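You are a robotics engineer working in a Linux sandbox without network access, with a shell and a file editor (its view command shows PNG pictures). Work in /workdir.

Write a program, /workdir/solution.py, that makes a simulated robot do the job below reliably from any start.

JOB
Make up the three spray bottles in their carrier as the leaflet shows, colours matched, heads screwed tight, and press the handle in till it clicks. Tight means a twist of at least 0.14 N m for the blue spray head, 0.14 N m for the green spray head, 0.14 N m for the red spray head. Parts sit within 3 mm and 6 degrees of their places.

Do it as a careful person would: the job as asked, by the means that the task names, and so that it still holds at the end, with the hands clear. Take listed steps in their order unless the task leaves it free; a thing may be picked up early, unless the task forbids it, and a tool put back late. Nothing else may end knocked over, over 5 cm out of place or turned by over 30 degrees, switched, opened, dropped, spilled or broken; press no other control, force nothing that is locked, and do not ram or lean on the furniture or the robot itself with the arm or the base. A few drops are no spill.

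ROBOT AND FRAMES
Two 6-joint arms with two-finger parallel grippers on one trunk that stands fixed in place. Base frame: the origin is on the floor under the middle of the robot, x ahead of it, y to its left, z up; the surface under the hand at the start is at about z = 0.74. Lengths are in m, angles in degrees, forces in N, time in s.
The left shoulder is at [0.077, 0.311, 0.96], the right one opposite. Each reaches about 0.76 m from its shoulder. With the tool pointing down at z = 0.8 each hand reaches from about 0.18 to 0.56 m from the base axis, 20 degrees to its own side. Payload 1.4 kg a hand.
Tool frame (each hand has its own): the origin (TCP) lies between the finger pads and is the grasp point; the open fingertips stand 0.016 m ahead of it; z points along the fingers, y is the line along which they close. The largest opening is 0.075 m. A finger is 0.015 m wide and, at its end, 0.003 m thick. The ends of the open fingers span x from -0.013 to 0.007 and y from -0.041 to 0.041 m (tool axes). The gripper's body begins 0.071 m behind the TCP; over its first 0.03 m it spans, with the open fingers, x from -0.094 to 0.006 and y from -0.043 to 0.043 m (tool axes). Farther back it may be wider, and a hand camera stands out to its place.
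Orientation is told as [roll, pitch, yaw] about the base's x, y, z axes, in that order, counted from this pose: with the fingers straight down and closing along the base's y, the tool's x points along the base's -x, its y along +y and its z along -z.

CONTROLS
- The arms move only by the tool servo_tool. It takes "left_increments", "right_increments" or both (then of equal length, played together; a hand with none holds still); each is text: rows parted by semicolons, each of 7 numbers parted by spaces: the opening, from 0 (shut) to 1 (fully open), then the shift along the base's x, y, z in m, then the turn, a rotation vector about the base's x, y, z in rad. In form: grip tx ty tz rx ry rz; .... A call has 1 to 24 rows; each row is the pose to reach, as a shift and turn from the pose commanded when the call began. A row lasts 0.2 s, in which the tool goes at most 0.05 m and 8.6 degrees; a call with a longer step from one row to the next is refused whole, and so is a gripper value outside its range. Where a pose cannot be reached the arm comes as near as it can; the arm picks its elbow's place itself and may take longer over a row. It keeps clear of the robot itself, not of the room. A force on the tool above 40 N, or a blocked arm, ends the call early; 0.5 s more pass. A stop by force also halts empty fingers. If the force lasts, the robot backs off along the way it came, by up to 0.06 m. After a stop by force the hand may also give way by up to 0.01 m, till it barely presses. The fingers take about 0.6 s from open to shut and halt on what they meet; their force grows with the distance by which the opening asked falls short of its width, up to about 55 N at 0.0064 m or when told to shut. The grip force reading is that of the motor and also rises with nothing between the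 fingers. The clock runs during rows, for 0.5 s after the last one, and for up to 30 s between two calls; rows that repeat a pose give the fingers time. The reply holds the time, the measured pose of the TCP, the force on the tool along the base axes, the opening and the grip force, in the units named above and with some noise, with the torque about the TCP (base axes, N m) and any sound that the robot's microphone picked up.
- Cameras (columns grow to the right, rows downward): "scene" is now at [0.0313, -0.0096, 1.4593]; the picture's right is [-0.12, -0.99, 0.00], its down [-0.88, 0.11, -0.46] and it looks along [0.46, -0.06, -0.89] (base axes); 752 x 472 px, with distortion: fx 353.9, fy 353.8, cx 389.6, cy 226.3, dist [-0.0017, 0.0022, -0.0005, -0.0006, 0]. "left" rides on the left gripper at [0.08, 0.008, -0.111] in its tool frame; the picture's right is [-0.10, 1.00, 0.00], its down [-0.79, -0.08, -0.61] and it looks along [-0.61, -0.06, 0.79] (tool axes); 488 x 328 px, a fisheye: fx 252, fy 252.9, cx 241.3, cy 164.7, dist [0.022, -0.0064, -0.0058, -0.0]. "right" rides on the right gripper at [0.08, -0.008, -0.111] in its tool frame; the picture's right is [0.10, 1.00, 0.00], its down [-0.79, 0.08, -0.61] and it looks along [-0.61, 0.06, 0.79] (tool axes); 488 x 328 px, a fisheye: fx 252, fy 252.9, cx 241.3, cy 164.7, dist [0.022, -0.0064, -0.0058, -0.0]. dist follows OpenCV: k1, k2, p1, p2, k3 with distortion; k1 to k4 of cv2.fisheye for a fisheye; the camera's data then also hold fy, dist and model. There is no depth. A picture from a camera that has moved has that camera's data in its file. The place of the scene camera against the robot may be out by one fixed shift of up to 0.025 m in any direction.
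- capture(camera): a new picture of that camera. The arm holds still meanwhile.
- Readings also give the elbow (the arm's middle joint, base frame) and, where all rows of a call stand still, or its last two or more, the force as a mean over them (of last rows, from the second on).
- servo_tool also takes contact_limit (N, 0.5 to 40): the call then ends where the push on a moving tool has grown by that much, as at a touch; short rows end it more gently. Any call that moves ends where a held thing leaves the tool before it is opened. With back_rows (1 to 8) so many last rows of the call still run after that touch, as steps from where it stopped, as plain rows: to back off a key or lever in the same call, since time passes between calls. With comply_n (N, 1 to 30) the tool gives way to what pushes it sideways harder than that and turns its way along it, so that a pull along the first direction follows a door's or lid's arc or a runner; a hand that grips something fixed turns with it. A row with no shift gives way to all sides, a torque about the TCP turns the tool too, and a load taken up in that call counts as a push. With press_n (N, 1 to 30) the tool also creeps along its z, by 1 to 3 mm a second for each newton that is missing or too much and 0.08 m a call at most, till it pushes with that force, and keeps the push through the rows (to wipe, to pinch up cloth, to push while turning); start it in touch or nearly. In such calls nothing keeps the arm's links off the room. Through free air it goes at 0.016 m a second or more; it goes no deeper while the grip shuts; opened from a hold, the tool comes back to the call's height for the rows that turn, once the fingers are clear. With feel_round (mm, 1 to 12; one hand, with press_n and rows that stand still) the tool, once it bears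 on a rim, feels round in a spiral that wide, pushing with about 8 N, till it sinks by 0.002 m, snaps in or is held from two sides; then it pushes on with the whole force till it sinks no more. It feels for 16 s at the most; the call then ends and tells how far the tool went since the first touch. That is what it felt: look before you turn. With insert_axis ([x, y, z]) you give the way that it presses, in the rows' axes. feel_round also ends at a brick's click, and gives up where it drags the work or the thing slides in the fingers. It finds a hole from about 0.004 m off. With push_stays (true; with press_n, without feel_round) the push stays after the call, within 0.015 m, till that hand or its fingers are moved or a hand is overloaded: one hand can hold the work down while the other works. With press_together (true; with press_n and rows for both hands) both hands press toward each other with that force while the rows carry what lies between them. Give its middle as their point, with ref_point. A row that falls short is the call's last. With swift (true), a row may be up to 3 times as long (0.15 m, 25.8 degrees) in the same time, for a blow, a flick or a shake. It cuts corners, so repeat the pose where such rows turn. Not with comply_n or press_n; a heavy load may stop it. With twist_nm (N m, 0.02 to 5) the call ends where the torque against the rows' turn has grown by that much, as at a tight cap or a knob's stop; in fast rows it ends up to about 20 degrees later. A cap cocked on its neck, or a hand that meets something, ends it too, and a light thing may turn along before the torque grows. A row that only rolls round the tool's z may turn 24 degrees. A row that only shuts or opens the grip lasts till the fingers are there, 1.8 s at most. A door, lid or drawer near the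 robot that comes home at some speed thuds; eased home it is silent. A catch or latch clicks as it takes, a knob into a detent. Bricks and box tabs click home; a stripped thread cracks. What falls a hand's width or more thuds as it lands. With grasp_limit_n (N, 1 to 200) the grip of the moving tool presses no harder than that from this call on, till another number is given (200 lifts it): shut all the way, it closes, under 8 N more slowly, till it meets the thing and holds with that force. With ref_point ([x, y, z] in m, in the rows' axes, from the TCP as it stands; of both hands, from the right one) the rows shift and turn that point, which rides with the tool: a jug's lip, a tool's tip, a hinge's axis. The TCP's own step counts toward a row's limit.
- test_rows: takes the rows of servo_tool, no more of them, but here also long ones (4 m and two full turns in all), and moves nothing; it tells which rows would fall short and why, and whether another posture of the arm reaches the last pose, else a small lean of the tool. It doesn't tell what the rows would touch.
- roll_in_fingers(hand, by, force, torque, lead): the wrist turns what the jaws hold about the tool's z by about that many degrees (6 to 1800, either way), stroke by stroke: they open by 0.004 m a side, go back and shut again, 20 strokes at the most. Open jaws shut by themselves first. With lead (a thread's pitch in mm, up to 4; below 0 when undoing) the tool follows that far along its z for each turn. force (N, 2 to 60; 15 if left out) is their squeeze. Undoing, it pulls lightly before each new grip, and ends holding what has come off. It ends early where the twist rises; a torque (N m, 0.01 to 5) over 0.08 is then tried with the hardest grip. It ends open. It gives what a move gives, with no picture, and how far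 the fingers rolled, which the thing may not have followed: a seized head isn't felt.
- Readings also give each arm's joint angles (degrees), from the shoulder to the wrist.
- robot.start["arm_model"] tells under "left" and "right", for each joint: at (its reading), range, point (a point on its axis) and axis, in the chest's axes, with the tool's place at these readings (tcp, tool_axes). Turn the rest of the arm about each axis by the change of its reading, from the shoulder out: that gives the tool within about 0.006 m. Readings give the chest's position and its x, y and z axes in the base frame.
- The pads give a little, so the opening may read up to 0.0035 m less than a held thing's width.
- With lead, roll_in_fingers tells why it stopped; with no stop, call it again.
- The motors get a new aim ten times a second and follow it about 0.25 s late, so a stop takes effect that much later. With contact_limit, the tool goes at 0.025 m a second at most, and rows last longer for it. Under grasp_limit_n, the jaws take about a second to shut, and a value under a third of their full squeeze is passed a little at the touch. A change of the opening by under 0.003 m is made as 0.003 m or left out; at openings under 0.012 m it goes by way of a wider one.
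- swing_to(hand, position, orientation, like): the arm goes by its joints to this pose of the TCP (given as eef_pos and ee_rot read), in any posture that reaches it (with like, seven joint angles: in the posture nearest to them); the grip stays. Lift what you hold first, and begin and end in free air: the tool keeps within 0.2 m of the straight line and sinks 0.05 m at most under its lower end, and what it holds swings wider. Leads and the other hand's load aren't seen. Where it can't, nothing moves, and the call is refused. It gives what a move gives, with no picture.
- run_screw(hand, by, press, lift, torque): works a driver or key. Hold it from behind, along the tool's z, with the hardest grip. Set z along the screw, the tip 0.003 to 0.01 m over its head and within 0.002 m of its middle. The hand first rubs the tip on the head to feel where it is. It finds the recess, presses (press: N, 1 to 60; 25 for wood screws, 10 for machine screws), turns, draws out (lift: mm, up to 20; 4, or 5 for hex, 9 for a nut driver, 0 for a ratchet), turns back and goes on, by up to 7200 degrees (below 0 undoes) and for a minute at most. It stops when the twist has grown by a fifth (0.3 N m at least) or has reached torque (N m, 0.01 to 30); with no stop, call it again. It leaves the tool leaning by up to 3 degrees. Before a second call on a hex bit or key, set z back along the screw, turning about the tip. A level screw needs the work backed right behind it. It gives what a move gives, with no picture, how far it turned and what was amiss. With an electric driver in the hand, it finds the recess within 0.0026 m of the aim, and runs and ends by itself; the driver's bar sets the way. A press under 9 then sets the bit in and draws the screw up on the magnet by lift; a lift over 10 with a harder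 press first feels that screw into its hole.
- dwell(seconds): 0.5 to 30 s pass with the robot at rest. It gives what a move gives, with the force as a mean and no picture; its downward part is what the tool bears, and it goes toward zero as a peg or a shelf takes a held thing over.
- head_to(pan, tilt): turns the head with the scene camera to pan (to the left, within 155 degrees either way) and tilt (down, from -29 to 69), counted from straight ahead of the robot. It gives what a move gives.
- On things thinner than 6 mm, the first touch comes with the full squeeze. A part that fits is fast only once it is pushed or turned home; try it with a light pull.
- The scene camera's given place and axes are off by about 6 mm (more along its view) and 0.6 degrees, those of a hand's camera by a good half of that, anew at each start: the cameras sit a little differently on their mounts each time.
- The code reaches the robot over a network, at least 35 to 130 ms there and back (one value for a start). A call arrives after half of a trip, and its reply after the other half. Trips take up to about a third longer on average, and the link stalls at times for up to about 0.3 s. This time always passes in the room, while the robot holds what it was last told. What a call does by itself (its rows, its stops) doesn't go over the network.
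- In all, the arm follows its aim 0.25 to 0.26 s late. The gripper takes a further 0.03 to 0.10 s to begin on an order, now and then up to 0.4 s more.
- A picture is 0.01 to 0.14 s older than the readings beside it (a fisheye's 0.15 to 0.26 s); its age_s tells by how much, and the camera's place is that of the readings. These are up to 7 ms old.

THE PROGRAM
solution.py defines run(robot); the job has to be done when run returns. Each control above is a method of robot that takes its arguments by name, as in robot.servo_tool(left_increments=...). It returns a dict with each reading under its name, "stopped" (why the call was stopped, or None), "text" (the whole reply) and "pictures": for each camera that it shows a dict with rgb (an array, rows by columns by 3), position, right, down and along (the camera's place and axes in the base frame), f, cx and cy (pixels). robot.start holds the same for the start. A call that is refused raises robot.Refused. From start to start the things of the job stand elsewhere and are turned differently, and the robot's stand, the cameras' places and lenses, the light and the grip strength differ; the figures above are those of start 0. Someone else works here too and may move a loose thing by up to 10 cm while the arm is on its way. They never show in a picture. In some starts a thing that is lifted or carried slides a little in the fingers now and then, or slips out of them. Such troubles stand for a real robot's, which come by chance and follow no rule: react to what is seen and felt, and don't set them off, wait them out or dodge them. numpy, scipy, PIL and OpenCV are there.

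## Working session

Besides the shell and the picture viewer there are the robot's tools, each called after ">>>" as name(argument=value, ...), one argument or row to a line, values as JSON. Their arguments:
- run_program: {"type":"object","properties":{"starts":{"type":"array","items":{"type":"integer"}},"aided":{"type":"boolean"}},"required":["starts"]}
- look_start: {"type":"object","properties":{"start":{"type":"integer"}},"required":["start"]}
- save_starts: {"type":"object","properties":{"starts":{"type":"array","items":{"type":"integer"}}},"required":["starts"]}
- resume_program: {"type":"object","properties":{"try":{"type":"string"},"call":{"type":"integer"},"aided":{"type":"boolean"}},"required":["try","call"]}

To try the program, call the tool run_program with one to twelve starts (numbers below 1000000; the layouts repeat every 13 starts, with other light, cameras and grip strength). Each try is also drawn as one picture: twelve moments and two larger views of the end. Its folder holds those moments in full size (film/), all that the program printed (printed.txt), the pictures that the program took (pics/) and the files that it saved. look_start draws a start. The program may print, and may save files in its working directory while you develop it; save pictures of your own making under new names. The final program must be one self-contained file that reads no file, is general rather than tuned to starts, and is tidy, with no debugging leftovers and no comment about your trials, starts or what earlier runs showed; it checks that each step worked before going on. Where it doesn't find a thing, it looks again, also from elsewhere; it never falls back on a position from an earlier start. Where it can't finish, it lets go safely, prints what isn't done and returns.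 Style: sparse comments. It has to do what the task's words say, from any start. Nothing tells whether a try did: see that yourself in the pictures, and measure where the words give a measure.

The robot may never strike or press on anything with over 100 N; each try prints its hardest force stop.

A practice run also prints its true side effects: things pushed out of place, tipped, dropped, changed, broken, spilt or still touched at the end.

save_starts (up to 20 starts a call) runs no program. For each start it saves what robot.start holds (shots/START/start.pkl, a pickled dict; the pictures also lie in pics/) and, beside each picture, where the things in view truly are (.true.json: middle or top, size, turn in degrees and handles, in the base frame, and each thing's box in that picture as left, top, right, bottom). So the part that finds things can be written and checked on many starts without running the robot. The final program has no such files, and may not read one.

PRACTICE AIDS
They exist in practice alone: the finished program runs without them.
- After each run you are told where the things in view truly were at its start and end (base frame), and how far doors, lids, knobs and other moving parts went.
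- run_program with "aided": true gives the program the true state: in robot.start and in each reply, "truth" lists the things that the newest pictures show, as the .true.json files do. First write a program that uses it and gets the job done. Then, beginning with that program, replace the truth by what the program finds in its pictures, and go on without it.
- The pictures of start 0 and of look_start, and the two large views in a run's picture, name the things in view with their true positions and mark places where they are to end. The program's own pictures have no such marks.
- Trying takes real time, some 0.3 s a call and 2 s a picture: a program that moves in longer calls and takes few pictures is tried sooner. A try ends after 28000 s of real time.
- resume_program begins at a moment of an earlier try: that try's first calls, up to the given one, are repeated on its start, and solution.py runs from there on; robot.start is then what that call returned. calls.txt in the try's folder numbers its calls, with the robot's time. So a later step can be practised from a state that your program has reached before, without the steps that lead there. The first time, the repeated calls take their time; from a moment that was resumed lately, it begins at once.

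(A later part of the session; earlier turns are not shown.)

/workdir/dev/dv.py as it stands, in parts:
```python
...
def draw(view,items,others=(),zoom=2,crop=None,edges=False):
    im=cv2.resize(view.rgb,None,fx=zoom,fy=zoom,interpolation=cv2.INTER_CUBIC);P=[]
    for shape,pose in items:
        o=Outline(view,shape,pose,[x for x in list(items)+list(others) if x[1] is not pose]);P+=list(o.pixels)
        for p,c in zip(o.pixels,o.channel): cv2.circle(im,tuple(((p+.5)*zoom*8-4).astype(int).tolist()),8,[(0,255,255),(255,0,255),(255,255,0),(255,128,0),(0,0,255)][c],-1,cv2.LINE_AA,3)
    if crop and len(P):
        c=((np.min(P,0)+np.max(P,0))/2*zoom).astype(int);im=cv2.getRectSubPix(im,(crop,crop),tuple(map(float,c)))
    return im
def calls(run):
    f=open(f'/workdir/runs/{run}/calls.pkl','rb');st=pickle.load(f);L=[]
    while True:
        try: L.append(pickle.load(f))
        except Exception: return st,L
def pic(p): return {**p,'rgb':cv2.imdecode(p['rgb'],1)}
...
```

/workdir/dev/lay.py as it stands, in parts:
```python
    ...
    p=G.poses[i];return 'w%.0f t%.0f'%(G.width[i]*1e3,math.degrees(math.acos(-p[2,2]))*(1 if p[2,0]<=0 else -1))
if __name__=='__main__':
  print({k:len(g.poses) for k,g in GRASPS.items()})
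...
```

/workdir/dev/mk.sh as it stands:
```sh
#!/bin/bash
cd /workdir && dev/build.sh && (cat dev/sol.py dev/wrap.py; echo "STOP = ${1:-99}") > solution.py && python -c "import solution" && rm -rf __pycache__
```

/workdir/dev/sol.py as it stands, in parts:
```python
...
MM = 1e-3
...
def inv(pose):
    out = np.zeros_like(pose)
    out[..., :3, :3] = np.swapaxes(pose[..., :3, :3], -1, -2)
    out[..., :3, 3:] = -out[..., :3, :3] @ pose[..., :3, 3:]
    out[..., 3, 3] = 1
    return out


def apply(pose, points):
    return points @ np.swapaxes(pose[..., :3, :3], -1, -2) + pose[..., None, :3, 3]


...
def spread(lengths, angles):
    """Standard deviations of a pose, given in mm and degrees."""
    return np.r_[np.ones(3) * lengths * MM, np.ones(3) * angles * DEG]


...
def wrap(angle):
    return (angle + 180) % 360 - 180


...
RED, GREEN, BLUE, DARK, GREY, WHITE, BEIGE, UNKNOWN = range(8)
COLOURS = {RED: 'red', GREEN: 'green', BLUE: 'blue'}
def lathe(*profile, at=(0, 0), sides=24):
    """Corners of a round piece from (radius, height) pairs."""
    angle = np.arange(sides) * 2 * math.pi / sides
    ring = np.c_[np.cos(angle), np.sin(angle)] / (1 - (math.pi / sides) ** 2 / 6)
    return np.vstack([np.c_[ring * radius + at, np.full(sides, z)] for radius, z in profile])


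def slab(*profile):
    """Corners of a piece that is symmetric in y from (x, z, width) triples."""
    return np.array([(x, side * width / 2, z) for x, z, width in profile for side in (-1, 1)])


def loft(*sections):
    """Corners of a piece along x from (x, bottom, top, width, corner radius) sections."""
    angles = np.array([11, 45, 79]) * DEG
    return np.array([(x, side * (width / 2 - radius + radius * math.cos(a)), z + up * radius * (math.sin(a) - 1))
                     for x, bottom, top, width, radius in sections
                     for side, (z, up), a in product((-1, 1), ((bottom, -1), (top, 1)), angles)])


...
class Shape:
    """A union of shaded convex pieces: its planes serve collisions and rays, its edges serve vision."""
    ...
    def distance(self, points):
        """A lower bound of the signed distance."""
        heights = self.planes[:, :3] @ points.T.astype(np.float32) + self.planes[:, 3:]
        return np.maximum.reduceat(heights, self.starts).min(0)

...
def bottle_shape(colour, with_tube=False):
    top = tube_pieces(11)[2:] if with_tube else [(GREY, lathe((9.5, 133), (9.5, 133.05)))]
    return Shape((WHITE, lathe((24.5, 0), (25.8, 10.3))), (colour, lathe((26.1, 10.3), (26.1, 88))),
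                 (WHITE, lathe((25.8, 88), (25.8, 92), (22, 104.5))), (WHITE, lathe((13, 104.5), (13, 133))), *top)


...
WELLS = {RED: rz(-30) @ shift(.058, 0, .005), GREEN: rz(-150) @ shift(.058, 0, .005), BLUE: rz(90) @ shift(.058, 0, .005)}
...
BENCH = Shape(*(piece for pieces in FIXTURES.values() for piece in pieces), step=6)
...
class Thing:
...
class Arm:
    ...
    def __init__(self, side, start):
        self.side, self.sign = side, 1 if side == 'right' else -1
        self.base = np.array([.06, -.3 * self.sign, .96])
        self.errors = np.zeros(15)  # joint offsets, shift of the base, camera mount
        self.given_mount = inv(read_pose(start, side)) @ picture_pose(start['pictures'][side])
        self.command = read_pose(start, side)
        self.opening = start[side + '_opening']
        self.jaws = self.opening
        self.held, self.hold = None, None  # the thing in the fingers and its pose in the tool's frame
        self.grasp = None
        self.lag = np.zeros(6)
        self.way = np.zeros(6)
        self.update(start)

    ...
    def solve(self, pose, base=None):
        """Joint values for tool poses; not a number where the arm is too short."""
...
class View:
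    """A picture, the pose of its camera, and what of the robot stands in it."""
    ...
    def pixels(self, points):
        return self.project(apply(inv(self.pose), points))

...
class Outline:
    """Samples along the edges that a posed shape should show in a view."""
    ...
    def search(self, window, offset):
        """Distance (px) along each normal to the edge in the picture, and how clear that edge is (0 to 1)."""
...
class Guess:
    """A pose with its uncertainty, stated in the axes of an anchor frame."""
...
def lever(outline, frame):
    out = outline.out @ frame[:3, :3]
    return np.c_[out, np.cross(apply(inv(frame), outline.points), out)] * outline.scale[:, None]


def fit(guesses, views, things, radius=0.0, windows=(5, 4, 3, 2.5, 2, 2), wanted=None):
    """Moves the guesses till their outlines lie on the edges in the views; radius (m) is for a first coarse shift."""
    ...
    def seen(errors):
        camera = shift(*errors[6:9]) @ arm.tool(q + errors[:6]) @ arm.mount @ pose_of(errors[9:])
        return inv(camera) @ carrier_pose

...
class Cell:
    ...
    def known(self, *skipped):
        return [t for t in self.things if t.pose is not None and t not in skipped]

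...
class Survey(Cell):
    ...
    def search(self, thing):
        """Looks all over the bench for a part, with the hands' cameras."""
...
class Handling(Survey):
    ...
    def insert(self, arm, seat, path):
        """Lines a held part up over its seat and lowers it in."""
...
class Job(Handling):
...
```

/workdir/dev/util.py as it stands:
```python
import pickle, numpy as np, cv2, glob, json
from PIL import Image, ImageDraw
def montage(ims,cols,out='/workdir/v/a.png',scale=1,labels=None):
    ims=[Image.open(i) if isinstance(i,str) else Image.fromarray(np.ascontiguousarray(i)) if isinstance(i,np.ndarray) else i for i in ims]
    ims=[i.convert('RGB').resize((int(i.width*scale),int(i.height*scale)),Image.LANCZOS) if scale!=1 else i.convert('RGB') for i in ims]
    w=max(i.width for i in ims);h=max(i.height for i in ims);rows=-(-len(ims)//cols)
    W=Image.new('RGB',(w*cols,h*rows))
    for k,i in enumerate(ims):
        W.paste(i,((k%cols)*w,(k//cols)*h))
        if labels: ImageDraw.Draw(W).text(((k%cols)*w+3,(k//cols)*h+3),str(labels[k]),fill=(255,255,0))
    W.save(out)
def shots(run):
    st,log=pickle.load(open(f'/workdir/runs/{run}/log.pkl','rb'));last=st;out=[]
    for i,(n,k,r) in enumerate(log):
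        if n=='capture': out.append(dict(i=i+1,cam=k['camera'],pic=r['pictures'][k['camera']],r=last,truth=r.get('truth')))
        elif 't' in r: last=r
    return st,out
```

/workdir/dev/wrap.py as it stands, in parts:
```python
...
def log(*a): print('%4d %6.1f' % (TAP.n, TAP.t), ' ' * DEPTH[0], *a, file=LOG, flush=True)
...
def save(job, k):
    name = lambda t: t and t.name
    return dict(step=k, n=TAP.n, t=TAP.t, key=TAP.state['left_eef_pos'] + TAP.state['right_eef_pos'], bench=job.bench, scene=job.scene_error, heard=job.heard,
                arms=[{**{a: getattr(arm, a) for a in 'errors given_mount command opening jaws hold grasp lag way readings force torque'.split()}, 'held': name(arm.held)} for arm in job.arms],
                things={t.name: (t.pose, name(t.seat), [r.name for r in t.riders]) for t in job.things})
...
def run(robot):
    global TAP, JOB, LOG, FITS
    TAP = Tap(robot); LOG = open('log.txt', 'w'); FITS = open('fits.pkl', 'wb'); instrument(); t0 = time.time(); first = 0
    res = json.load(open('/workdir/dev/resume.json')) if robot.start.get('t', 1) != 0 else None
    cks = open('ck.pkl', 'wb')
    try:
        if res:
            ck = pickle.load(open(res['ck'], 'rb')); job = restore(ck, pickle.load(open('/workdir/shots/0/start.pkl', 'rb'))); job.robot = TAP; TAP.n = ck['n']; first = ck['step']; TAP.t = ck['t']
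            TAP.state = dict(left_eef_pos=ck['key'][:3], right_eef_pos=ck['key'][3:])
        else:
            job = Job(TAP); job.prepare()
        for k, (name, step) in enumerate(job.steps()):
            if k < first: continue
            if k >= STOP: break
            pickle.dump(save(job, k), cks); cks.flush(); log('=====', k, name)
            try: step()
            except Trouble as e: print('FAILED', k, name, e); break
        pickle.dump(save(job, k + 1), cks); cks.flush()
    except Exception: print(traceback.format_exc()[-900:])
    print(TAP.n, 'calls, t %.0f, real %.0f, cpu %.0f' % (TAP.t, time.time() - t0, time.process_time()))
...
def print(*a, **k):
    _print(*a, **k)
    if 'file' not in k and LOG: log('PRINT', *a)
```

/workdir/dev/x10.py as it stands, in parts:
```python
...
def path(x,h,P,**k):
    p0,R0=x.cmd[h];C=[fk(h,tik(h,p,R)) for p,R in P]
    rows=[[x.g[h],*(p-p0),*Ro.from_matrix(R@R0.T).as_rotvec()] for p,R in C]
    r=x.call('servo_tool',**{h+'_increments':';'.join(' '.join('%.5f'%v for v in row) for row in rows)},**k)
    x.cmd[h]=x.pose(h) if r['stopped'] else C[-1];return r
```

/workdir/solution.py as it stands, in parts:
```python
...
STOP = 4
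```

>>> run_program(
  starts=[2,5],
  aided=true,
)

```text
start 2: the program ran to its end; ended at 336 s after 182 calls; force stops 0; side effects: none; picture: runs/023_start2/film.png
truly, at the start (base frame, m): bottle carrier middle [0.394, 0.008, 0.769], turned -88.0 degrees; blue spray bottle middle [0.336, 0.415, 0.815], turned 97.0 degrees; blue neck ring middle [0.333, 0.314, 0.754], turned -27.0 degrees; dip tube middle [0.527, 0.339, 0.823], turned -90.0 degrees; green spray bottle middle [0.613, 0.348, 0.815], turned 100.0 degrees; green neck ring middle [0.346, 0.241, 0.754], turned 35.0 degrees; dip tube middle [0.528, 0.279, 0.822], turned -90.0 degrees; red spray bottle middle [0.439, 0.161, 0.815], turned -44.0 degrees; red neck ring middle [0.466, 0.429, 0.752], turned -109.0 degrees; dip tube middle [0.528, 0.219, 0.822], turned -90.0 degrees; blue spray head middle [0.416, -0.274, 0.768], turned 86.0 degrees; green spray head middle [0.37, -0.152, 0.791], turned 0.0 degrees; red spray head middle [0.353, -0.373, 0.761], turned -45.0 degrees; carrying handle middle [0.526, -0.191, 0.864], turned -90.0 degrees; drying rack middle [0.381, -0.227, 0.759], turned -90.0 degrees; brown carton right bottom flap middle [0.334, 0.72, 0.744], turned to -0.0 degrees (shut 90.0, open 0.0)
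truly, at the end (base frame, m): bottle carrier middle [0.394, 0.008, 0.769], turned -88.0 degrees; blue spray bottle middle [0.452, 0.011, 0.82], turned 22.0 degrees; blue neck ring middle [0.452, 0.011, 0.864], turned -33.0 degrees; dip tube middle [0.527, 0.339, 0.822], turned -90.0 degrees; green spray bottle middle [0.363, 0.057, 0.82], turned 101.0 degrees; green neck ring middle [0.346, 0.241, 0.754], turned 35.0 degrees; dip tube middle [0.528, 0.279, 0.822], turned -90.0 degrees; red spray bottle middle [0.367, -0.043, 0.82], turned -74.0 degrees; red neck ring middle [0.466, 0.429, 0.751], turned -109.0 degrees; dip tube middle [0.528, 0.219, 0.822], turned -90.0 degrees; blue spray head middle [0.416, -0.274, 0.768], turned 86.0 degrees; green spray head middle [0.37, -0.152, 0.791], turned 0.0 degrees; red spray head middle [0.353, -0.373, 0.761], turned -45.0 degrees; carrying handle middle [0.526, -0.191, 0.864], turned -90.0 degrees; beige work board middle [0.529, 0.029, 0.744], turned -90.0 degrees; spray bottle leaflet middle [0.693, 0.06, 0.882], turned -90.0 degrees
truly, parts that move: brown carton right bottom flap turns from 90 (shut) to 0 (open) degrees: -0 at the start, -0 to -0 on the way, -0 at the end; brown carton back bottom flap turns from 90 (shut) to 0 (open) degrees: 0 at the start, 0 to 0 on the way, 0 at the end
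182 calls, t 336, real 302, cpu 15

start 5: the program ran to its end; ended at 387 s after 203 calls; force stops 0; side effects: none; picture: runs/023_start5/film.png
truly, at the start (base frame, m): bottle carrier middle [0.423, -0.111, 0.769], turned -90.0 degrees; blue spray bottle middle [0.621, 0.206, 0.815], turned 19.0 degrees; blue neck ring middle [0.288, 0.262, 0.754], turned -115.0 degrees; dip tube middle [0.534, 0.198, 0.822], turned -90.0 degrees; green spray bottle middle [0.313, 0.115, 0.815], turned -155.0 degrees; green neck ring middle [0.301, 0.044, 0.754], turned -169.0 degrees; dip tube middle [0.534, 0.138, 0.822], turned -90.0 degrees; red spray bottle middle [0.439, 0.098, 0.815], turned -21.0 degrees; red neck ring middle [0.281, -0.047, 0.754], turned -164.0 degrees; dip tube middle [0.534, 0.078, 0.822], turned -90.0 degrees; blue spray head middle [0.482, -0.451, 0.763], turned 28.0 degrees; green spray head middle [0.429, -0.278, 0.768], turned 64.0 degrees; red spray head middle [0.354, -0.38, 0.771], turned -132.0 degrees; carrying handle middle [0.526, -0.331, 0.864], turned -90.0 degrees; brown carton right bottom flap middle [0.334, 0.57, 0.744], turned to -0.0 degrees (shut 90.0, open 0.0); brown carton back bottom flap middle [0.33, 0.605, 0.751], turned to 0.0 degrees (shut 90.0, open 0.0)
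truly, at the end (base frame, m): bottle carrier middle [0.423, -0.111, 0.769], turned -90.0 degrees; blue spray bottle middle [0.48, -0.112, 0.82], turned -6.0 degrees; blue neck ring middle [0.48, -0.111, 0.864], turned -174.0 degrees; dip tube middle [0.534, 0.199, 0.822], turned -90.0 degrees; green spray bottle middle [0.393, -0.061, 0.82], turned -169.0 degrees; green neck ring middle [0.301, 0.044, 0.754], turned -169.0 degrees; dip tube middle [0.534, 0.139, 0.822], turned -90.0 degrees; red spray bottle middle [0.393, -0.161, 0.82], turned -31.0 degrees; red neck ring middle [0.281, -0.047, 0.754], turned -164.0 degrees; dip tube middle [0.534, 0.079, 0.822], turned -90.0 degrees; blue spray head middle [0.482, -0.451, 0.763], turned 28.0 degrees; green spray head middle [0.429, -0.278, 0.768], turned 64.0 degrees; red spray head middle [0.354, -0.38, 0.771], turned -132.0 degrees; carrying handle middle [0.526, -0.331, 0.864], turned -90.0 degrees; beige work board middle [0.533, -0.111, 0.744], turned -90.0 degrees; spray bottle leaflet middle [0.696, -0.082, 0.882], turned -90.0 degrees
truly, parts that move: brown carton right bottom flap turns from 90 (shut) to 0 (open) degrees: -0 at the start, -0 to -0 on the way, -0 at the end; brown carton back bottom flap turns from 90 (shut) to 0 (open) degrees: 0 at the start, 0 to 0 on the way, 0 at the end
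Trying again: the blue bottle has moved.
Trying again: the blue bottle has moved.
203 calls, t 387, real 338, cpu 18
```

```bash
cd /workdir; cat > dev/rs.py <<'E'
import sys,pickle,json
run,step=sys.argv[1],int(sys.argv[2]);f=open(f'/workdir/runs/{run}/ck.pkl','rb')
while True:
    ck=pickle.load(f)
    if ck['step']==step: break
pickle.dump(ck,open('/workdir/dev/resume.pkl','wb'));json.dump(dict(ck='/workdir/dev/resume.pkl'),open('/workdir/dev/resume.json','w'));print('call',ck['n'],'t',ck['t'])
E
python dev/rs.py 023_start2 4; tail -1 runs/023_start2/calls.txt; cut -c1-170 runs/023_start5/log.txt | head -90
```

```text
182 336.0 s capture
   5    7.9  fit first_look carrier 0.90/310 [-2.6  0.8 -0.9 -0.  -0.  -0. ]
  56  104.5  fit align_scene carrier 0.90/310 [-2.6  0.7 -0.9 -0.  -0.  -0. ]
  56  104.5  ===== 0 blue bottle
  56  104.5  fit_in blue bottle carrier
  56  104.5   refresh
  57  104.5   locate blue bottle
  59  112.5    look L [-19.   4.  10.]
  61  117.1    look L [-9. 19.  5.]
  61  117.1    fit locate blue bottle 0.53/350 [-7.7 -6.1 -4.8  0.2  1.6 -3.5]
  61  117.1    fit locate blue bottle 0.55/344 [-2.3 -0.6  0.6 -0.1 -0.  -2.7]
  61  117.1    fit locate blue bottle 0.15/236 [10.3 -0.6 -5.  -0.2  1.1 -0.8]
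  61  117.1    fit locate blue bottle 0.12/308 [-4.8  0.6  1.5  0.1  1.   0.4]
  61  117.1    fit locate dip tube 1 0.50/68 [ 3.  -4.1 -6.1  0.7  0.6  0.4]
  61  117.1    fit locate dip tube 2 0.71/92 [ 3.2 -2.8 -5.5  0.8 -0.1 -0.6]
  61  117.1    fit locate dip tube 3 0.78/129 [ 2.6 -2.  -4.8  0.5 -0.2 -2.4]
  61  117.1   pick (0.734,L,426) w25 t50
  61  117.1   pick L blue bottle 426 ()
  63  120.6   PRINT Trying again: the blue bottle has moved.
  63  120.6   refresh
  65  124.2   locate blue bottle
  67  129.0    look L [-16.  10.  10.]
  69  132.7    look L [-13.  -2.  18.]
  69  132.7    fit locate blue bottle 0.49/369 [-0.8  1.9  0.8 -0.1 -0.7  0.4]
  69  132.7    fit locate blue bottle 0.49/368 [-2.8  2.7  1.3 -0.1 -0.8  0.5]
  69  132.7    fit locate blue bottle 0.16/290 [-0.8  1.5 -2.  -0.4 -0.4  1. ]
  69  132.7    fit locate blue bottle 0.11/285 [-1.1  0.4  0.4  0.1 -0.1 -0.1]
  69  132.7    fit locate dip tube 1 0.79/75 [ 2.2 -0.5 -5.2  1.3  0.6 -0.3]
  69  132.7    fit locate dip tube 2 0.63/71 [-0.2 -0.2  0.2 -0.4 -0.1 -0.9]
  69  132.7    fit locate dip tube 3 0.69/127 [-0.   1.3  0.3  0.4  0.3  0.8]
  69  132.7   pick (0.73,L,426) w25 t50
  69  132.7   pick L blue bottle 426 ()
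  71  137.9   PRINT Trying again: the blue bottle has moved.
  71  137.9   refresh
  73  141.6   locate blue bottle
  75  145.9    look L [-19.   4.  10.]
  77  150.8    look L [-9. 19.  5.]
  77  150.8    fit locate blue bottle 0.49/318 [ 0.3 -0.7  0.2 -0.1  0.6  3.8]
  77  150.8    fit locate blue bottle 0.48/316 [-3.2 -0.2  1.1 -0.3 -0.4 -0.1]
  77  150.8    fit locate blue bottle 0.15/288 [-10.7   0.4   4.1   0.   -0.2   0.5]
  77  150.8    fit locate blue bottle 0.17/231 [16.4 -1.  -1.5 -0.2  0.9 -0.9]
  77  150.8    fit locate dip tube 1 0.48/65 [ 0.4 -1.2 -0.7  0.8  0.4  0.6]
  77  150.8    fit locate dip tube 2 0.60/80 [ 1.4 -0.6 -0.6  0.6  0.6 -1.3]
  77  150.8    fit locate dip tube 3 0.72/142 [-0.1 -0.6 -0.5  0.1  0.3 -0.5]
  77  150.8   pick (0.765,L,394) w25 t40
  77  150.8   pick L blue bottle 394 ()
  79  155.6     fit confirm blue bottle 0.53/465 [ 0.5  0.8 -0.5  0.2  0.2 -0.1]
  80  158.8     slide L miss [-1.5 -0.1 -0.4  0.2 -0.1 -0.2] F [-2.4  0.4 -0.1] CL
  81  160.0     slide L miss [ 0.1  0.3  0.2  0.1  0.3 -0. ] F [-1.  0. -0.] 
  82  162.2    close_in (L,blue bottle) w25 t40 open 24.5
  83  164.7    slide L miss [-1.   1.9 -2.4  0.1  0.5  0.1] F [ 0.9 -0.2 -0.7]  part [-2.   2.1 -2.4]
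  84  164.7    fit measure_hold blue bottle 0.48/144 [-0.4 -0.1  1.1  0.2  0.3 -0.5]
  84  164.7    fit measure_hold blue bottle 0.51/144 [-17.5   3.1  -2.3   3.6  17.7  -0.9]
  84  164.7    fit measure_hold blue bottle 0.49/144 [ 17.1  -3.5  -1.1  -3.3 -17.3  -0.7]
  84  164.7    fit measure_hold blue bottle 0.06/163 [-9.4 -5.9 -5.6 -5.6  3.7 -4.7]
  84  164.7    fit measure_hold blue bottle 0.24/103 [ 12.5  -5.5  -9.4  -5.8 -16.9   1.2]
  84  164.7   insert L carrier
  86  170.9    slide L miss [ 0.6 -0.5 -0.2 -0.1  0.1  0.1] F [-2.4  2.4 -1. ]  part [ 0.5 -0.7 -0.2]
  88  175.8    look R [-10. -19.   3.]
  90  180.6    look R [-28.   6.   7.]
  91  180.6    fit measure_hold blue bottle 0.54/423 [-0.8  0.6  0.7  0.2  0.1 -3.4] | carrier 0.71/935 [ 0.1 -2.  -2.4 -0.1  0.3 -0.2]
  91  180.6    fit measure_hold blue bottle 0.52/426 [-14.1  11.2  -2.9  11.5  14.   -1.4] | carrier 0.70/936 [ 0.  -1.7 -2.4 -0.1  0.3 -0.2]
  91  180.6    fit measure_hold blue bottle 0.52/424 [ 12.4 -10.8  -1.2 -12.2 -13.   -4.8] | carrier 0.70/935 [ 0.  -1.9 -2.3 -0.1  0.3 -0.2]
  91  180.6    fit measure_hold blue bottle 0.12/419 [-11.1   2.9  -3.4  -1.1   3.5  -3.6] | carrier 0.66/1000 [ 0.2 -0.2 -1.  -0.1  0.4 -0.2]
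  91  180.6    fit measure_hold blue bottle 0.14/364 [ 17.   -7.8  -8.2  -6.9 -14.3  -4.6] | carrier 0.70/924 [ 0.1  0.1 -0.9 -0.1  0.4 -0.2]
  92  183.0    slide L miss [-0.5  0.3 -2.2 -0.  -0.  -0.2] F [-0.9  1.3 -0.8]  part [-0.5  0.3 -2.2]
  93  184.2    slide L miss [-0.4  0.4 -1.   0.  -0.   0. ] F [ 0.3 -0.3 -0.3]  part [-0.4  0.4 -1. ]
  94  185.3    slide L miss [-0.8  0.1 -0.2 -0.   0.  -0. ] F [-0.9  1.6 -0.8]  part [-0.8  0.1 -0.2]
  95  186.5    slide L miss [-0.6  0.9 -0.2  0.3  0.  -0. ] F [ 0.1 -0.   0.3]  part [-0.6  1.6 -0.2]
  96  187.7    slide L miss [-0.9 -0.3 -0.7  0.3  0.5  0.3] F [-1.7  2.1 -0.7]  part [-1.9  0.4 -0.7]
  97  189.6    slide L miss [ 0.2  0.3 -2.9  0.2  0.  -0.4] F [ 2.4 -1.9 -0.2] CL part [ 0.1  0.7 -2.9]
  98  191.8    slide L miss [ 0.5  0.7  2.5 -0.3 -0.2  0.3] F [-0.  -0.1  0.8] CL part [0.9 0.1 2.5]
  98  191.8   let_go L
 100  194.9    slide L miss [ 1.6 -1.1 -1.2 -0.1 -0.1  0.1] F [ 1.9 -2.   0. ] 
 102  194.9    fit check_seated blue bottle 0.52/197 [-1.3  0.5  2.4  1.2  1.4 -0. ] | carrier 0.64/573 [-0.8  1.2  2.1  0.2  0.1  0.1]
 102  194.9    fit check_seated blue bottle 0.52/197 [-1.9  0.1 -0.5  1.5  1.5 -0. ] | carrier 0.64/573 [-0.8  1.2  2.2  0.2  0.1  0.1]
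 102  194.9   check_seated True [-2.1 -0.2  0.4  0.5  1.6 -0. ]
 102  194.9  ===== 1 red bottle
 102  194.9  fit_in red bottle carrier
 102  194.9   refresh
 105  203.6   locate red bottle
 107  207.7    look L [-13.  15.  10.]
 109  212.6    look L [-6. -7. 20.]
 109  212.6    fit locate red bottle 0.48/348 [-4.3 -1.8 -2.4  0.5  1.2  0.8]
 109  212.6    fit locate red bottle 0.47/349 [-2.   4.1  1.6  0.4 -0.3 -0.8]
 109  212.6    fit locate red bottle 0.10/254 [ 1.4 -1.2 -1.1 -0.1  0.1  0.3]
 109  212.6    fit locate red bottle 0.06/309 [-2.4  2.7  0.4  1.5 -1.2 -3.1]
 109  212.6    fit locate green bottle 0.68/218 [-2.7  1.3 -2.4  1.2  1.5  1.7]
 109  212.6    fit locate green ring 0.82/76 [-5.5  1.8 -3.  -0.4 10.6 -0.1]
 109  212.6    fit locate dip tube 1 0.87/130 [ 1.1 -0.9  1.6  0.  -0.2  1.6]
 109  212.6    fit locate dip tube 2 0.62/53 [-0.2  1.6  2.2 -0.7 -0.1  2. ]Traceback (most recent call last):
  File "/workdir/dev/rs.py", line 4, in <module>
    ck=pickle.load(f)
EOFError: Ran out of input
```

```bash
cd /workdir; python - <<'E'
s=open('dev/wrap.py').read()
s=s.replace("""            if k >= STOP: break
            pickle.dump(save(job, k), cks); cks.flush(); log('=====', k, name)
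""","""            pickle.dump(save(job, k), cks); cks.flush(); log('=====', k, name)
            if k >= STOP: break
""").replace("        pickle.dump(save(job, k + 1), cks); cks.flush()\n","")
open('dev/wrap.py','w').write(s)
E
cat > dev/fv.py <<'E'
from dv import *
import sol
class Run:
    def __init__(s,run):
        s.st,s.L=calls(run);f=open(f'/workdir/runs/{run}/fits.pkl','rb');s.F=[]
        while True:
            try: s.F.append(pickle.load(f))
            except Exception: break
        try: s.base=pickle.load(open(f'/workdir/runs/{run}/ck.pkl','rb'))['n'] if s.st.get('t',1)!=0 else 0
        except Exception: s.base=0
    def picture(s,n):
        name,k,r=s.L[n-1-s.base];return pic(r['pictures'][k['camera']])
    def truth(s,n): return {t['name'].replace('spray ','').replace('neck ','').replace('bottle carrier','carrier').replace('carrying ',''):t for t in s.L[n-1-s.base][2].get('truth') or []}
    def load(s,f):
        class R: start=pickle.load(open('/workdir/shots/0/start.pkl','rb'))
        global J
        if 'J' not in globals(): J=Job(R)
        by={t.name:t for t in J.things};by['bench']=Thing('bench','fixture',BENCH)
        for t in J.things: t.pose=f['things'].get(t.name)
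        for c,t in J.bottles.items(): t.shape=BS[c,t.name in f['tubed']]
        views=[View(s.picture(n),p,no,b) for n,p,no,b in f['views']]
        G=[]
        for n,start,pose,sigma,anchor,score in f['guesses']:
            g=Guess(by[n],start,sigma,anchor);g.pose=pose;g.score=score;G.append(g)
        return G,views,J.known()
    def refit(s,f):
        G,V,T=s.load(f)
        for g in G: g.pose=g.start
        return fit(G,V,T,*f['args'][0],**f['args'][1]),V,T
def overlay(G,V,T,zoom=3,crop=480):
    others=[(t.shape,t.pose) for t in T if all(t is not g.thing for g in G)];out=[]
    for v in V:
        im=draw(v,[(g.thing.shape,g.pose) for g in G],others,zoom);c=v.pixels(apply(G[0].pose,G[0].thing.shape.centre))[0]*zoom
        c=np.clip(c,crop/2,np.array(im.shape[1::-1])-crop/2)
        out.append(cv2.getRectSubPix(im,(crop,crop),tuple(map(float,c))))
    return out
BS={(c,k):bottle_shape(c,k) for c in COLOURS for k in (False,True)}
if __name__=='__main__':
    R=Run(sys.argv[1]);ims=[];lab=[];zoom=float(os.environ.get('Z',2)) if (os:=__import__('os')) else 2
    for a in sys.argv[2:]:
        n,_,k=a.partition(':');c=[f for f in R.F if f['n']==int(n)]
        f=c[int(k)] if k else max([x for x in c if x['guesses'][0][0]==c[0]['guesses'][0][0]],key=lambda f:f['guesses'][0][5])
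        o=overlay(*R.load(f),zoom=zoom,crop=400);ims+=o;lab+=['%s %s %.2f'%(a,f['who'],f['guesses'][0][5])]*len(o)
    montage(ims,min(4,len(ims)),labels=lab)
E
OMP_NUM_THREADS=1 python dev/fv.py 023_start5 61 79 84 91 109
```

```text
(no output)
```

View /workdir/v/a.png

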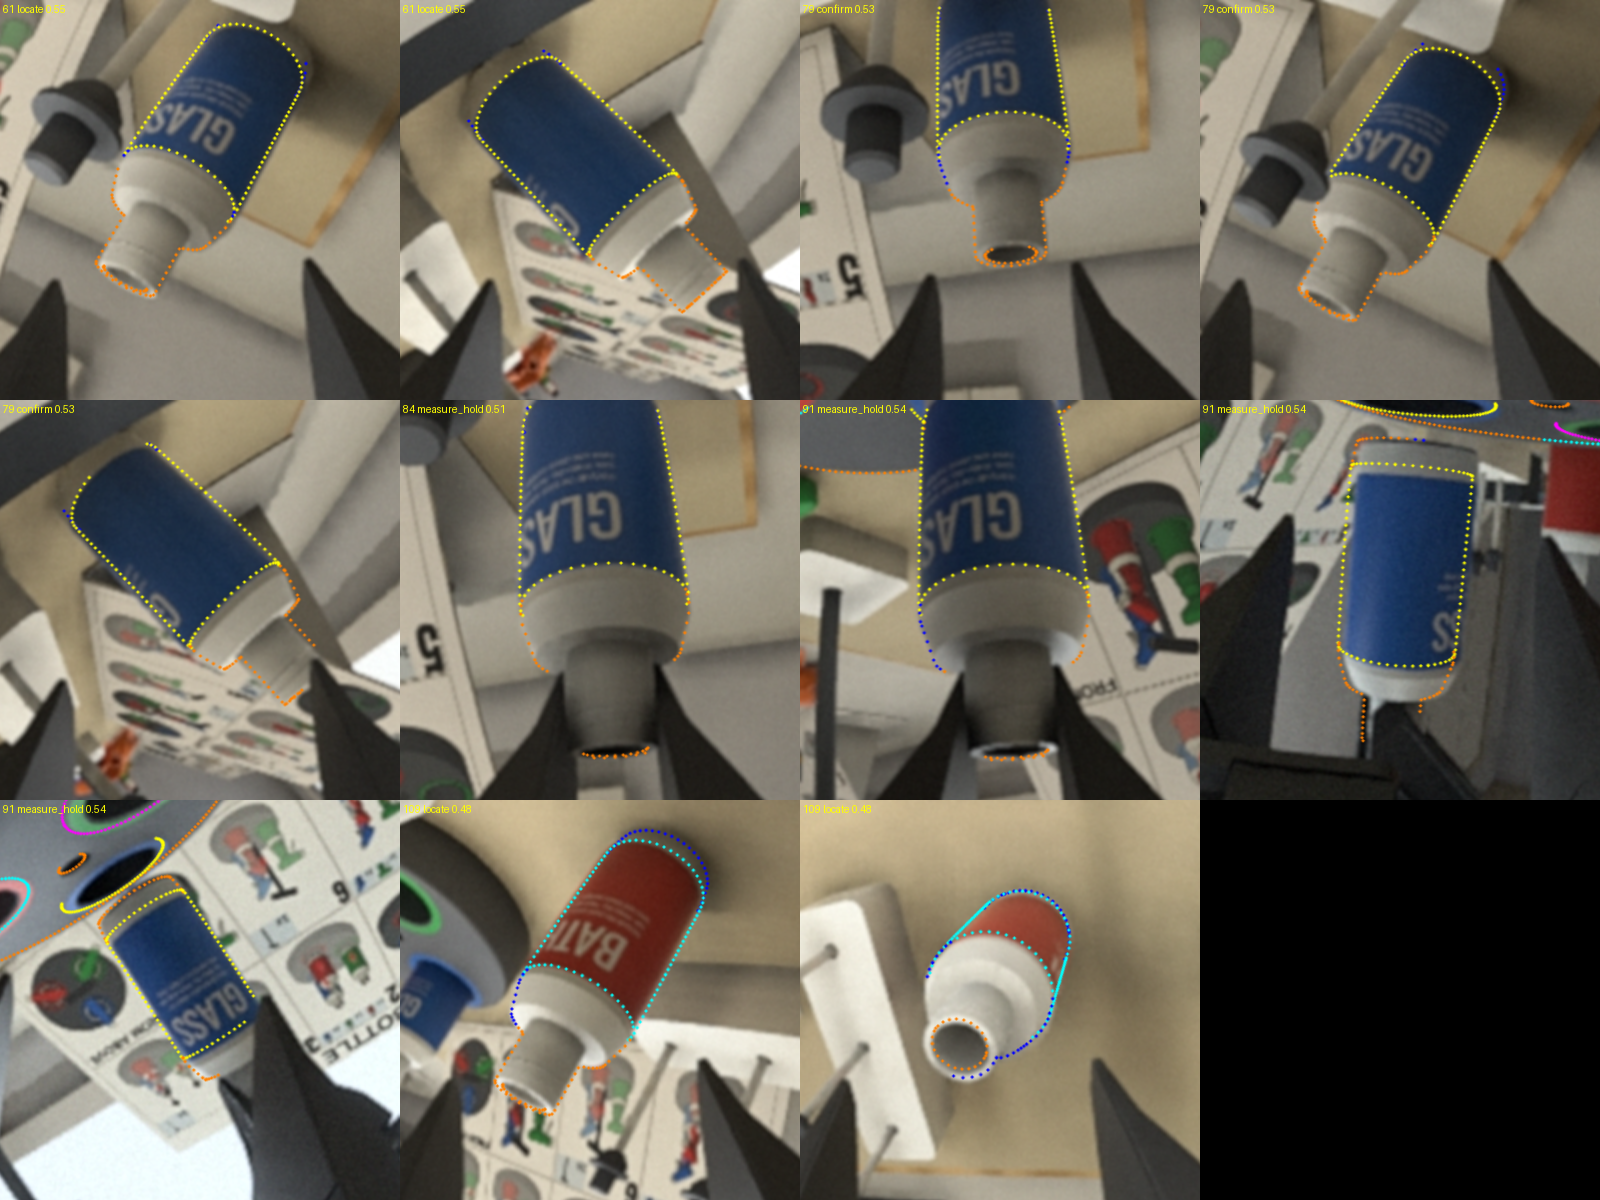

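```bash
cd /workdir; cat dev/t5.py | cut -c1-260; cat > /tmp/t.py <<'E'
import sys;sys.path.insert(0,'/workdir/dev')
from fv import *
ims=[]
for run in ('023_start5','023_start2'):
  R=Run(run);seen=set()
  for f in R.F:
    if f['who']=='measure_hold' and len(f['views'])==3 and 'bottle' in f['guesses'][0][0] and f['n'] not in seen:
        seen.add(f['n']);G,V,T=R.load(f)
        for v in V[1:]:
            c=v.pixels(apply(G[0].pose,np.array([0,0,.05])))[0]
            ims.append(cv2.resize(cv2.getRectSubPix(v.rgb,(130,170),tuple(map(float,c))),None,fx=2,fy=2,interpolation=cv2.INTER_CUBIC))
montage(ims,6)
E
OMP_NUM_THREADS=1 python /tmp/t.py
```

```text
from t4 import *
def head(p,c):
    return Shape((c,lathe((p[0],0),(p[1],p[2]),(p[3],p[4]))),
      (c,np.vstack([lathe((p[3],p[4])),slab((p[5],p[6],p[7]),(p[8],p[9],p[10]),(p[11],47,p[12]))])),
      (c,loft((p[13],p[14],p[15],p[16],p[17]),(p[18],p[19],p[20],p[21],p[22]),(p[23],p[24],p[25],p[26],p[27]),(p[28],p[29],p[30],p[31],p[32]))),
      (WHITE,loft((p[28],p[33],p[34],p[35],3.5),(p[36],p[33],p[34],p[35],3.5))),
      (WHITE,slab((p[37],45,p[38]),(p[39],45,p[38]),(p[40],22,p[38]),(p[41],22,p[38]))),
      (WHITE,slab((p[40],22,p[38]),(p[41],22,p[38]),(p[42],p[43],p[38]),(p[44],p[43]+2,p[38]))))
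PH=np.array([17,17,16,13,28, -20,46,12,20,46,12,-5,24, -33,47,59,17,4, -20,44,65,23,6, 0,43,66,24,6, 42,45,63,19,4, 45,62,17,51, 23,11,35,29,37,38,1,42.])
def bottle(p,c): return Shape((WHITE,lathe((p[0],0),(p[1],p[2]))),(c,lathe((p[3],p[2]),(p[3],p[4]))),(WHITE,lathe((p[1],p[4]),(p[1],p[5]),(p[6],p[7]))),(WHITE,lathe((p[8],p[7]),(p[8],133))),(GREY,lathe((p[9],133),(p[9],133.05))))
PB=np.array([25.7,25.7,8,26,88,91,22.5,104,12.8,10])
def ring(p,c):
    outer,inner=(lathe((r,0),(r,p[2])).reshape(2,24,3) for r in p[:2]);return Shape(*((c,np.hstack([outer[:,[i-2,i-1,i]],inner[:,[i-2,i]]]).reshape(-1,3)) for i in range(0,24,2)))
def tube(p,c): return Shape((WHITE,lathe((p[0],0),(p[0],p[1]),sides=12)),(DARK,lathe((p[2],p[1]),(p[3],p[4]),(p[5],p[6]))),(DARK,lathe((p[7],p[6]),(p[7],p[8]))),(DARK,lathe((p[9],p[8]),(p[9],137))))
def handle(p,c): return Shape((DARK,lathe((p[0],0),(p[0],205))),(DARK,lathe((p[1]-p[3],-p[2]),(p[1],2-p[2]),(p[1],p[2]-2),(p[1]-p[3],p[2]))[:,[2,1,0]]+[0,0,210]))
def carrier(p,c): return Shape((GREY,lathe((p[0],0),(p[0],p[3]),(p[4],39.9),sides=48)),(DARK,lathe((p[1],39.9),(p[1],40))),*((k,lathe((p[2],39.9),(p[2],40),at=w[:2,3]/MM*p[5]/58,sides=48)) for k,w in WELLS.items()))
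V=views('005_start2')+views('004_start2')[::2];off=np.array([.001,.003,0])
T={t['name']:t for t in json.load(open('shots/2/pics/000_scene.true.json'))['things']}
B=shift(.533,.030,BOARD_TOP);car=Thing('c','c',CARRIER,pose=cp);things=[Thing(n,'fixture',Shape(*p),pose=B) for n,p in FIXTURES.items()]+[car]
groups={'head':(head,PH),'bottle':(bottle,PB),'ring':(ring,np.array([19.6,14,11.])),'tube':(tube,np.array([3,110,6,9,114,9.1,121,12,124,6.25])),'handle':(handle,np.array([7,11,42,1.])),'carrier':(carrier,np.array([97,7.5,34.7,38,96,58]))}
for c in COLOURS:
    for k,n in (('head',' spray head'),('bottle',' spray bottle'),('ring',' neck ring')):
        tt=T[COLOURS[c]+n];t=Thing(tt['name'],k,groups[k][0](groups[k][1],c),c);p=tpose(tt)
        if p is None and k=='head':
            v=min(V,key=lambda v:norm(v.pose[:3,3]+v.pose[:3,2]*.17-tt['centre']));t.pose=detect(t,v,things,lambda p:norm(p-tt['centre'])<.05)[0].pose
        elif p is None: continue
        else: t.pose=shift(*off)@p
        things.append(t)
things+=[Thing('t','tube',TUBE,pose=B@p) for p in TUBE_PLACES]+[Thing('h','handle',HANDLE,pose=B@HANDLE_PLACE)];car.kind='carrier'
ims=[]
for kind in sys.argv[1:]:
    mk,P0=groups[kind];P=P0.copy();L=[t for t in things if t.kind==kind];W={}
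    for t in L:
        oth=[(x.shape,x.pose) for x in things if x is not t];sc=[Outline(v,t.shape,t.pose,oth) for v in V];q=np.array([x.share**2*(np.median(x.scale) if len(x.scale) else 0) for x in sc]);W[t]=[V[i] for i in np.argsort(-q)[:20] if q[i]>550]
    for it,win in enumerate((5,4,4,3,3,2.5,2.5,2,2)):
        H=np.eye(len(P))/2.5**2*6;g=H@(P0-P);res=[];S0=mk(P,0);SD=[mk(P+d*.2,0) for d in np.eye(len(P))]
        for t in L:
            if not W[t]: continue
            t.shape=mk(P,t.colour);gs=fit([Guess(t,t.pose,spread(5,3))],W[t],things,.005*(it==0),(win,win))[0];t.pose=gs.pose
            oth=[(x.shape,x.pose) for x in things if x is not t];n=len(P)+6+7*len(W[t]);A=np.diag(np.r_[np.zeros(len(P)),spread(3,2)**-2,np.tile(np.r_[HAND_VIEW_NOISE,.15]**-2,len(W[t]))]);b=np.zeros(n)
            for j,v in enumerate(W[t]):
                cam=t.pose@inv(fit([Guess(t,t.pose,spread(.8,.3))],[v],things,0,(3,2))[0].pose)@v.pose
                o=Outline(v,t.shape,t.pose,oth,cam);d,cl=o.search(win,np.zeros(2));loc=apply(inv(t.pose),o.points+o.out*.0002)
                J=np.zeros((len(d),n));J[:,:len(P)]=np.array([S0.distance(loc)-s.distance(loc) for s in SD]).T/.2*o.scale[:,None];k=len(P);J[:,k:k+6]=lever(o,t.pose);J[:,k+6+7*j:k+13+7*j]=np.c_[-lever(o,cam),np.ones(len(d))]
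                w=cl*o.weight/(1+(d/win*2.5)**2)**2/.7**2;A+=J.T*w@J;b+=J.T*w@d;res+=list(abs(d[cl>.5]))
            k=len(P);K=A[:k,k:]@np.linalg.inv(A[k:,k:]);H+=A[:k,:k]-K@A[k:,:k];g+=b[:k]-K@b[k:]
        P+=np.clip(np.linalg.solve(H,g),-1.5,1.5)
    print(kind,[len(W[t]) for t in L],'med res %.2f'%np.median(res),'score %.2f'%gs.score,P.round(1).tolist())
    if kind=='head':
      for t in L[1:]:
        t.shape=mk(P,t.colour)
        for v in W[t][:10:2]: ims.append(draw(v,[(t.shape,fit([Guess(t,t.pose,spread(1,1))],[v],things)[0].pose)],[(x.shape,x.pose) for x in things if x is not t],zoom=2.2,crop=330))
      montage(ims,5)
```

View /workdir/v/a.png

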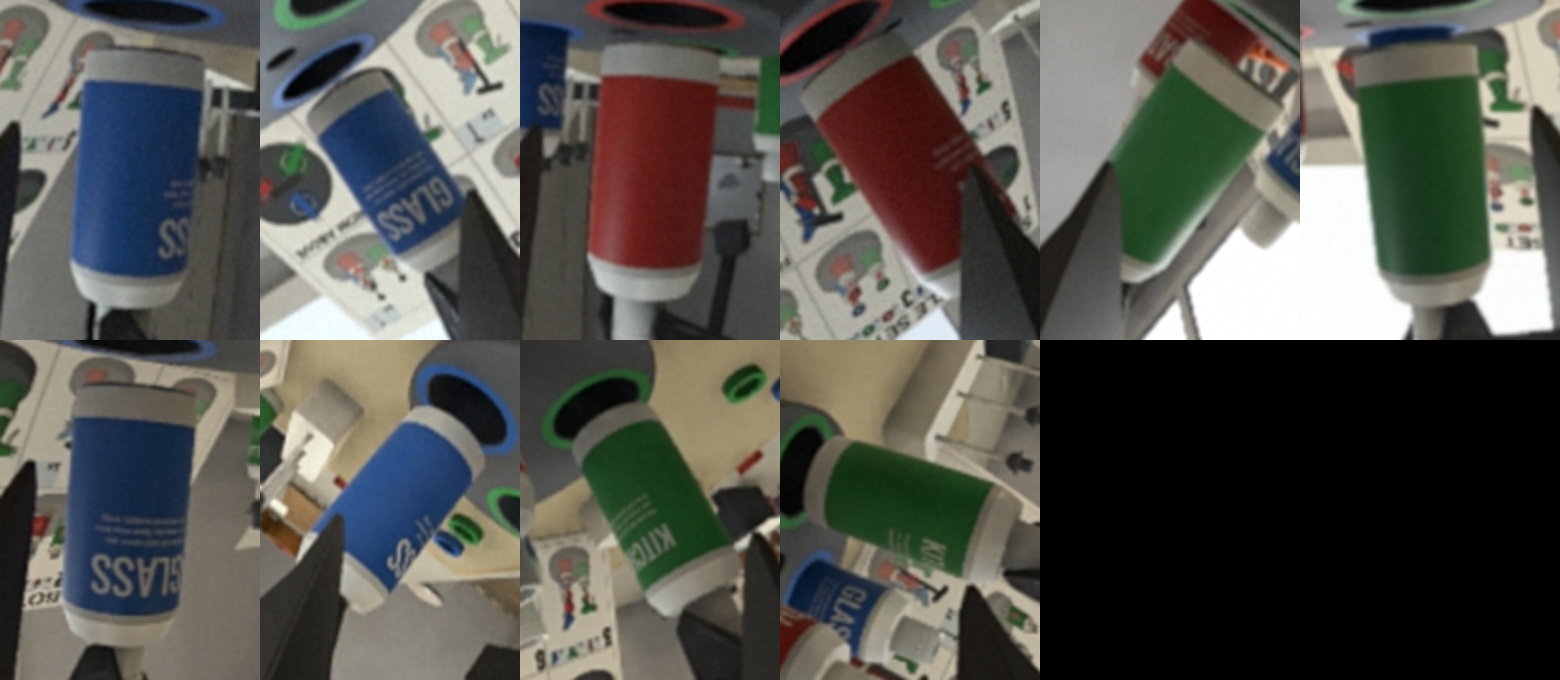

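```bash
cd /workdir; cat > dev/shapefit.py <<'E'
from fv import *
def head(p,c):
    return Shape((c,lathe((p[0],0),(p[1],p[2]),(p[3],p[4]))),
      (c,np.vstack([lathe((p[3],p[4])),slab((p[5],p[6],p[7]),(p[8],p[9],p[10]),(p[11],47,p[12]))])),
      (c,loft((p[13],p[14],p[15],p[16],p[17]),(p[18],p[19],p[20],p[21],p[22]),(p[23],p[24],p[25],p[26],p[27]),(p[28],p[29],p[30],p[31],p[32]))),
      (WHITE,loft((p[28],p[33],p[34],p[35],3.5),(p[36],p[33],p[34],p[35],3.5))),
      (WHITE,slab((p[37],45,p[38]),(p[39],45,p[38]),(p[40],22,p[38]),(p[41],22,p[38]))),
      (WHITE,slab((p[40],22,p[38]),(p[41],22,p[38]),(p[42],p[43],p[38]),(p[44],p[43]+2,p[38]))))
PH=np.array([16.9,16.7,16.2,12.3,29.2,-22.3,44.5,14.2,19.4,46.3,12.1,-5,23.3,-31,50,62.7,18,3.6,-20,42.8,64.6,23.2,5.5,-.6,41.6,65.6,22.6,7.3,39.4,45.3,64.7,17.2,4.8,46.6,63.6,16.2,50.3,20.7,11.4,33.1,28.1,35.8,38.3,.4,42.6])
def bottle(p,c): return Shape((WHITE,lathe((p[0],0),(p[1],p[2]))),(c,lathe((p[3],p[2]),(p[3],p[4]))),(WHITE,lathe((p[1],p[4]),(p[1],p[5]),(p[6],p[7]))),(WHITE,lathe((p[8],p[7]),(p[8],p[10]))),(GREY,lathe((p[9],p[10]),(p[9],p[10]+.05))))
PB=np.array([25.7,25.7,13.5,26,88,92,21.5,104.5,12.8,9.5,133])
def ring(p,c):
    outer,inner=(lathe((r,0),(r,p[2])).reshape(2,24,3) for r in p[:2]);return Shape(*((c,np.hstack([outer[:,[i-2,i-1,i]],inner[:,[i-2,i]]]).reshape(-1,3)) for i in range(0,24,2)))
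def tube(p,c): return Shape((WHITE,lathe((p[0],0),(p[0],p[1]),sides=12)),(DARK,lathe((p[2],p[1]),(p[3],p[4]),(p[5],p[6]))),(DARK,lathe((p[7],p[6]),(p[7],p[8]))),(DARK,lathe((p[9],p[8]),(p[9],p[10]))))
def handle(p,c): return Shape((DARK,lathe((p[0],0),(p[0],205))),(DARK,lathe((p[1]-p[3],-p[2]),(p[1],2-p[2]),(p[1],p[2]-2),(p[1]-p[3],p[2]))[:,[2,1,0]]+[0,0,p[4]]))
def carrier(p,c): return Shape((GREY,lathe((p[0],0),(p[0],p[3]),(p[4],39.9),sides=48)),(DARK,lathe((p[1],39.9),(p[1],40))),*((k,lathe((p[2],39.9),(p[2],40),at=w[:2,3]/MM*p[5]/58,sides=48)) for k,w in WELLS.items()))
groups={'head':(head,PH),'bottle':(bottle,PB),'ring':(ring,np.array([19.8,14.6,10.6])),'tube':(tube,np.array([3,112,4.8,8.6,117,9.3,122,12,124.4,6.2,137])),'handle':(handle,np.array([7.1,10.8,41.5,1.5,210])),'carrier':(carrier,np.array([97,7.2,34.6,38,95,58]))}
kind=sys.argv[1];mk,P0=groups[kind];P=P0.copy();items=[]
for run in sys.argv[2:]:
    R=Run(run);best={}
    for f in R.F:
        for k,g in enumerate(f['guesses']):
            if kind in g[0] and g[5]>.4 and g[0] not in f['tubed'] and len(f['views'])>1 and (k==0 or kind=='carrier') and g[5]>best.get((f['n'],g[0]),(0,))[0]: best[f['n'],g[0]]=(g[5],f,k)
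    for _,f,k in best.values():
        G,V,T=R.load(f)
        for g in G: g.thing.pose=g.pose
        t=G[k].thing;items.append((Thing('x',kind,t.shape,t.colour,t.pose),V,[Thing(o.name,o.kind,o.shape,pose=o.pose) for o in T if o is not t]))
for it,win in enumerate((5,4,3,3,2.5,2,2)):
    H=np.eye(len(P))/2.5**2*6;g=H@(P0-P);res=[];S0=mk(P,0);SD=[mk(P+d*.2,0) for d in np.eye(len(P))];SC={c:mk(P,c) for c in (0,1,2)};sc=[]
    for t,W,things in items:
        t.shape=SC[t.colour or 0];gs=fit([Guess(t,t.pose,spread(5,3))],W,things,0,(win,win))[0];t.pose=gs.pose;sc.append(gs.score)
        oth=[(x.shape,x.pose) for x in things];n=len(P)+6+7*len(W);A=np.diag(np.r_[np.zeros(len(P)),spread(3,2)**-2,np.concatenate([np.r_[v.noise,.15]**-2 for v in W])]);b=np.zeros(n)
        for j,v in enumerate(W):
            cam=t.pose@inv(fit([Guess(t,t.pose,spread(.8,.3))],[v],things,0,(3,2))[0].pose)@v.pose
            o=Outline(v,t.shape,t.pose,oth,cam)
            if len(o.weight)<6: continue
            d,cl=o.search(win,np.zeros(2));loc=apply(inv(t.pose),o.points+o.out*.0002)
            J=np.zeros((len(d),n));J[:,:len(P)]=np.array([S0.distance(loc)-s.distance(loc) for s in SD]).T/.2*o.scale[:,None];k=len(P);J[:,k:k+6]=lever(o,t.pose);J[:,k+6+7*j:k+13+7*j]=np.c_[-lever(o,cam),np.ones(len(d))]
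            w=cl*o.weight/(1+(d/win*2.5)**2)**2/.7**2;A+=J.T*w@J;b+=J.T*w@d;res+=list(abs(d[cl>.5]))
        k=len(P);K=A[:k,k:]@np.linalg.inv(A[k:,k:]);H+=A[:k,:k]-K@A[k:,:k];g+=b[:k]-K@b[k:]
    P+=np.clip(np.linalg.solve(H,g),-1.5,1.5)
print(kind,len(items),'med res %.2f'%np.median(res),'scores',np.percentile(sc,[0,25,50,75,100]),P.round(1).tolist())
E
export OMP_NUM_THREADS=1; for k in bottle ring carrier; do python dev/shapefit.py $k 023_start5 023_start2; done
```

```text
bottle 27 med res 0.50 scores [0.472 0.576 0.678 0.725 0.767] [25.3, 26.1, 13.4, 25.9, 89.2, 93.6, 21.6, 104.9, 13.1, 10.1, 132.5]
ring 19 med res 0.32 scores [0.462 0.668 0.866 0.902 0.987] [20.0, 14.8, 11.3]
carrier 12 med res 0.51 scores [0.513 0.648 0.713 0.746 0.766] [98.4, 7.5, 35.1, 37.3, 95.7, 59.0]
```

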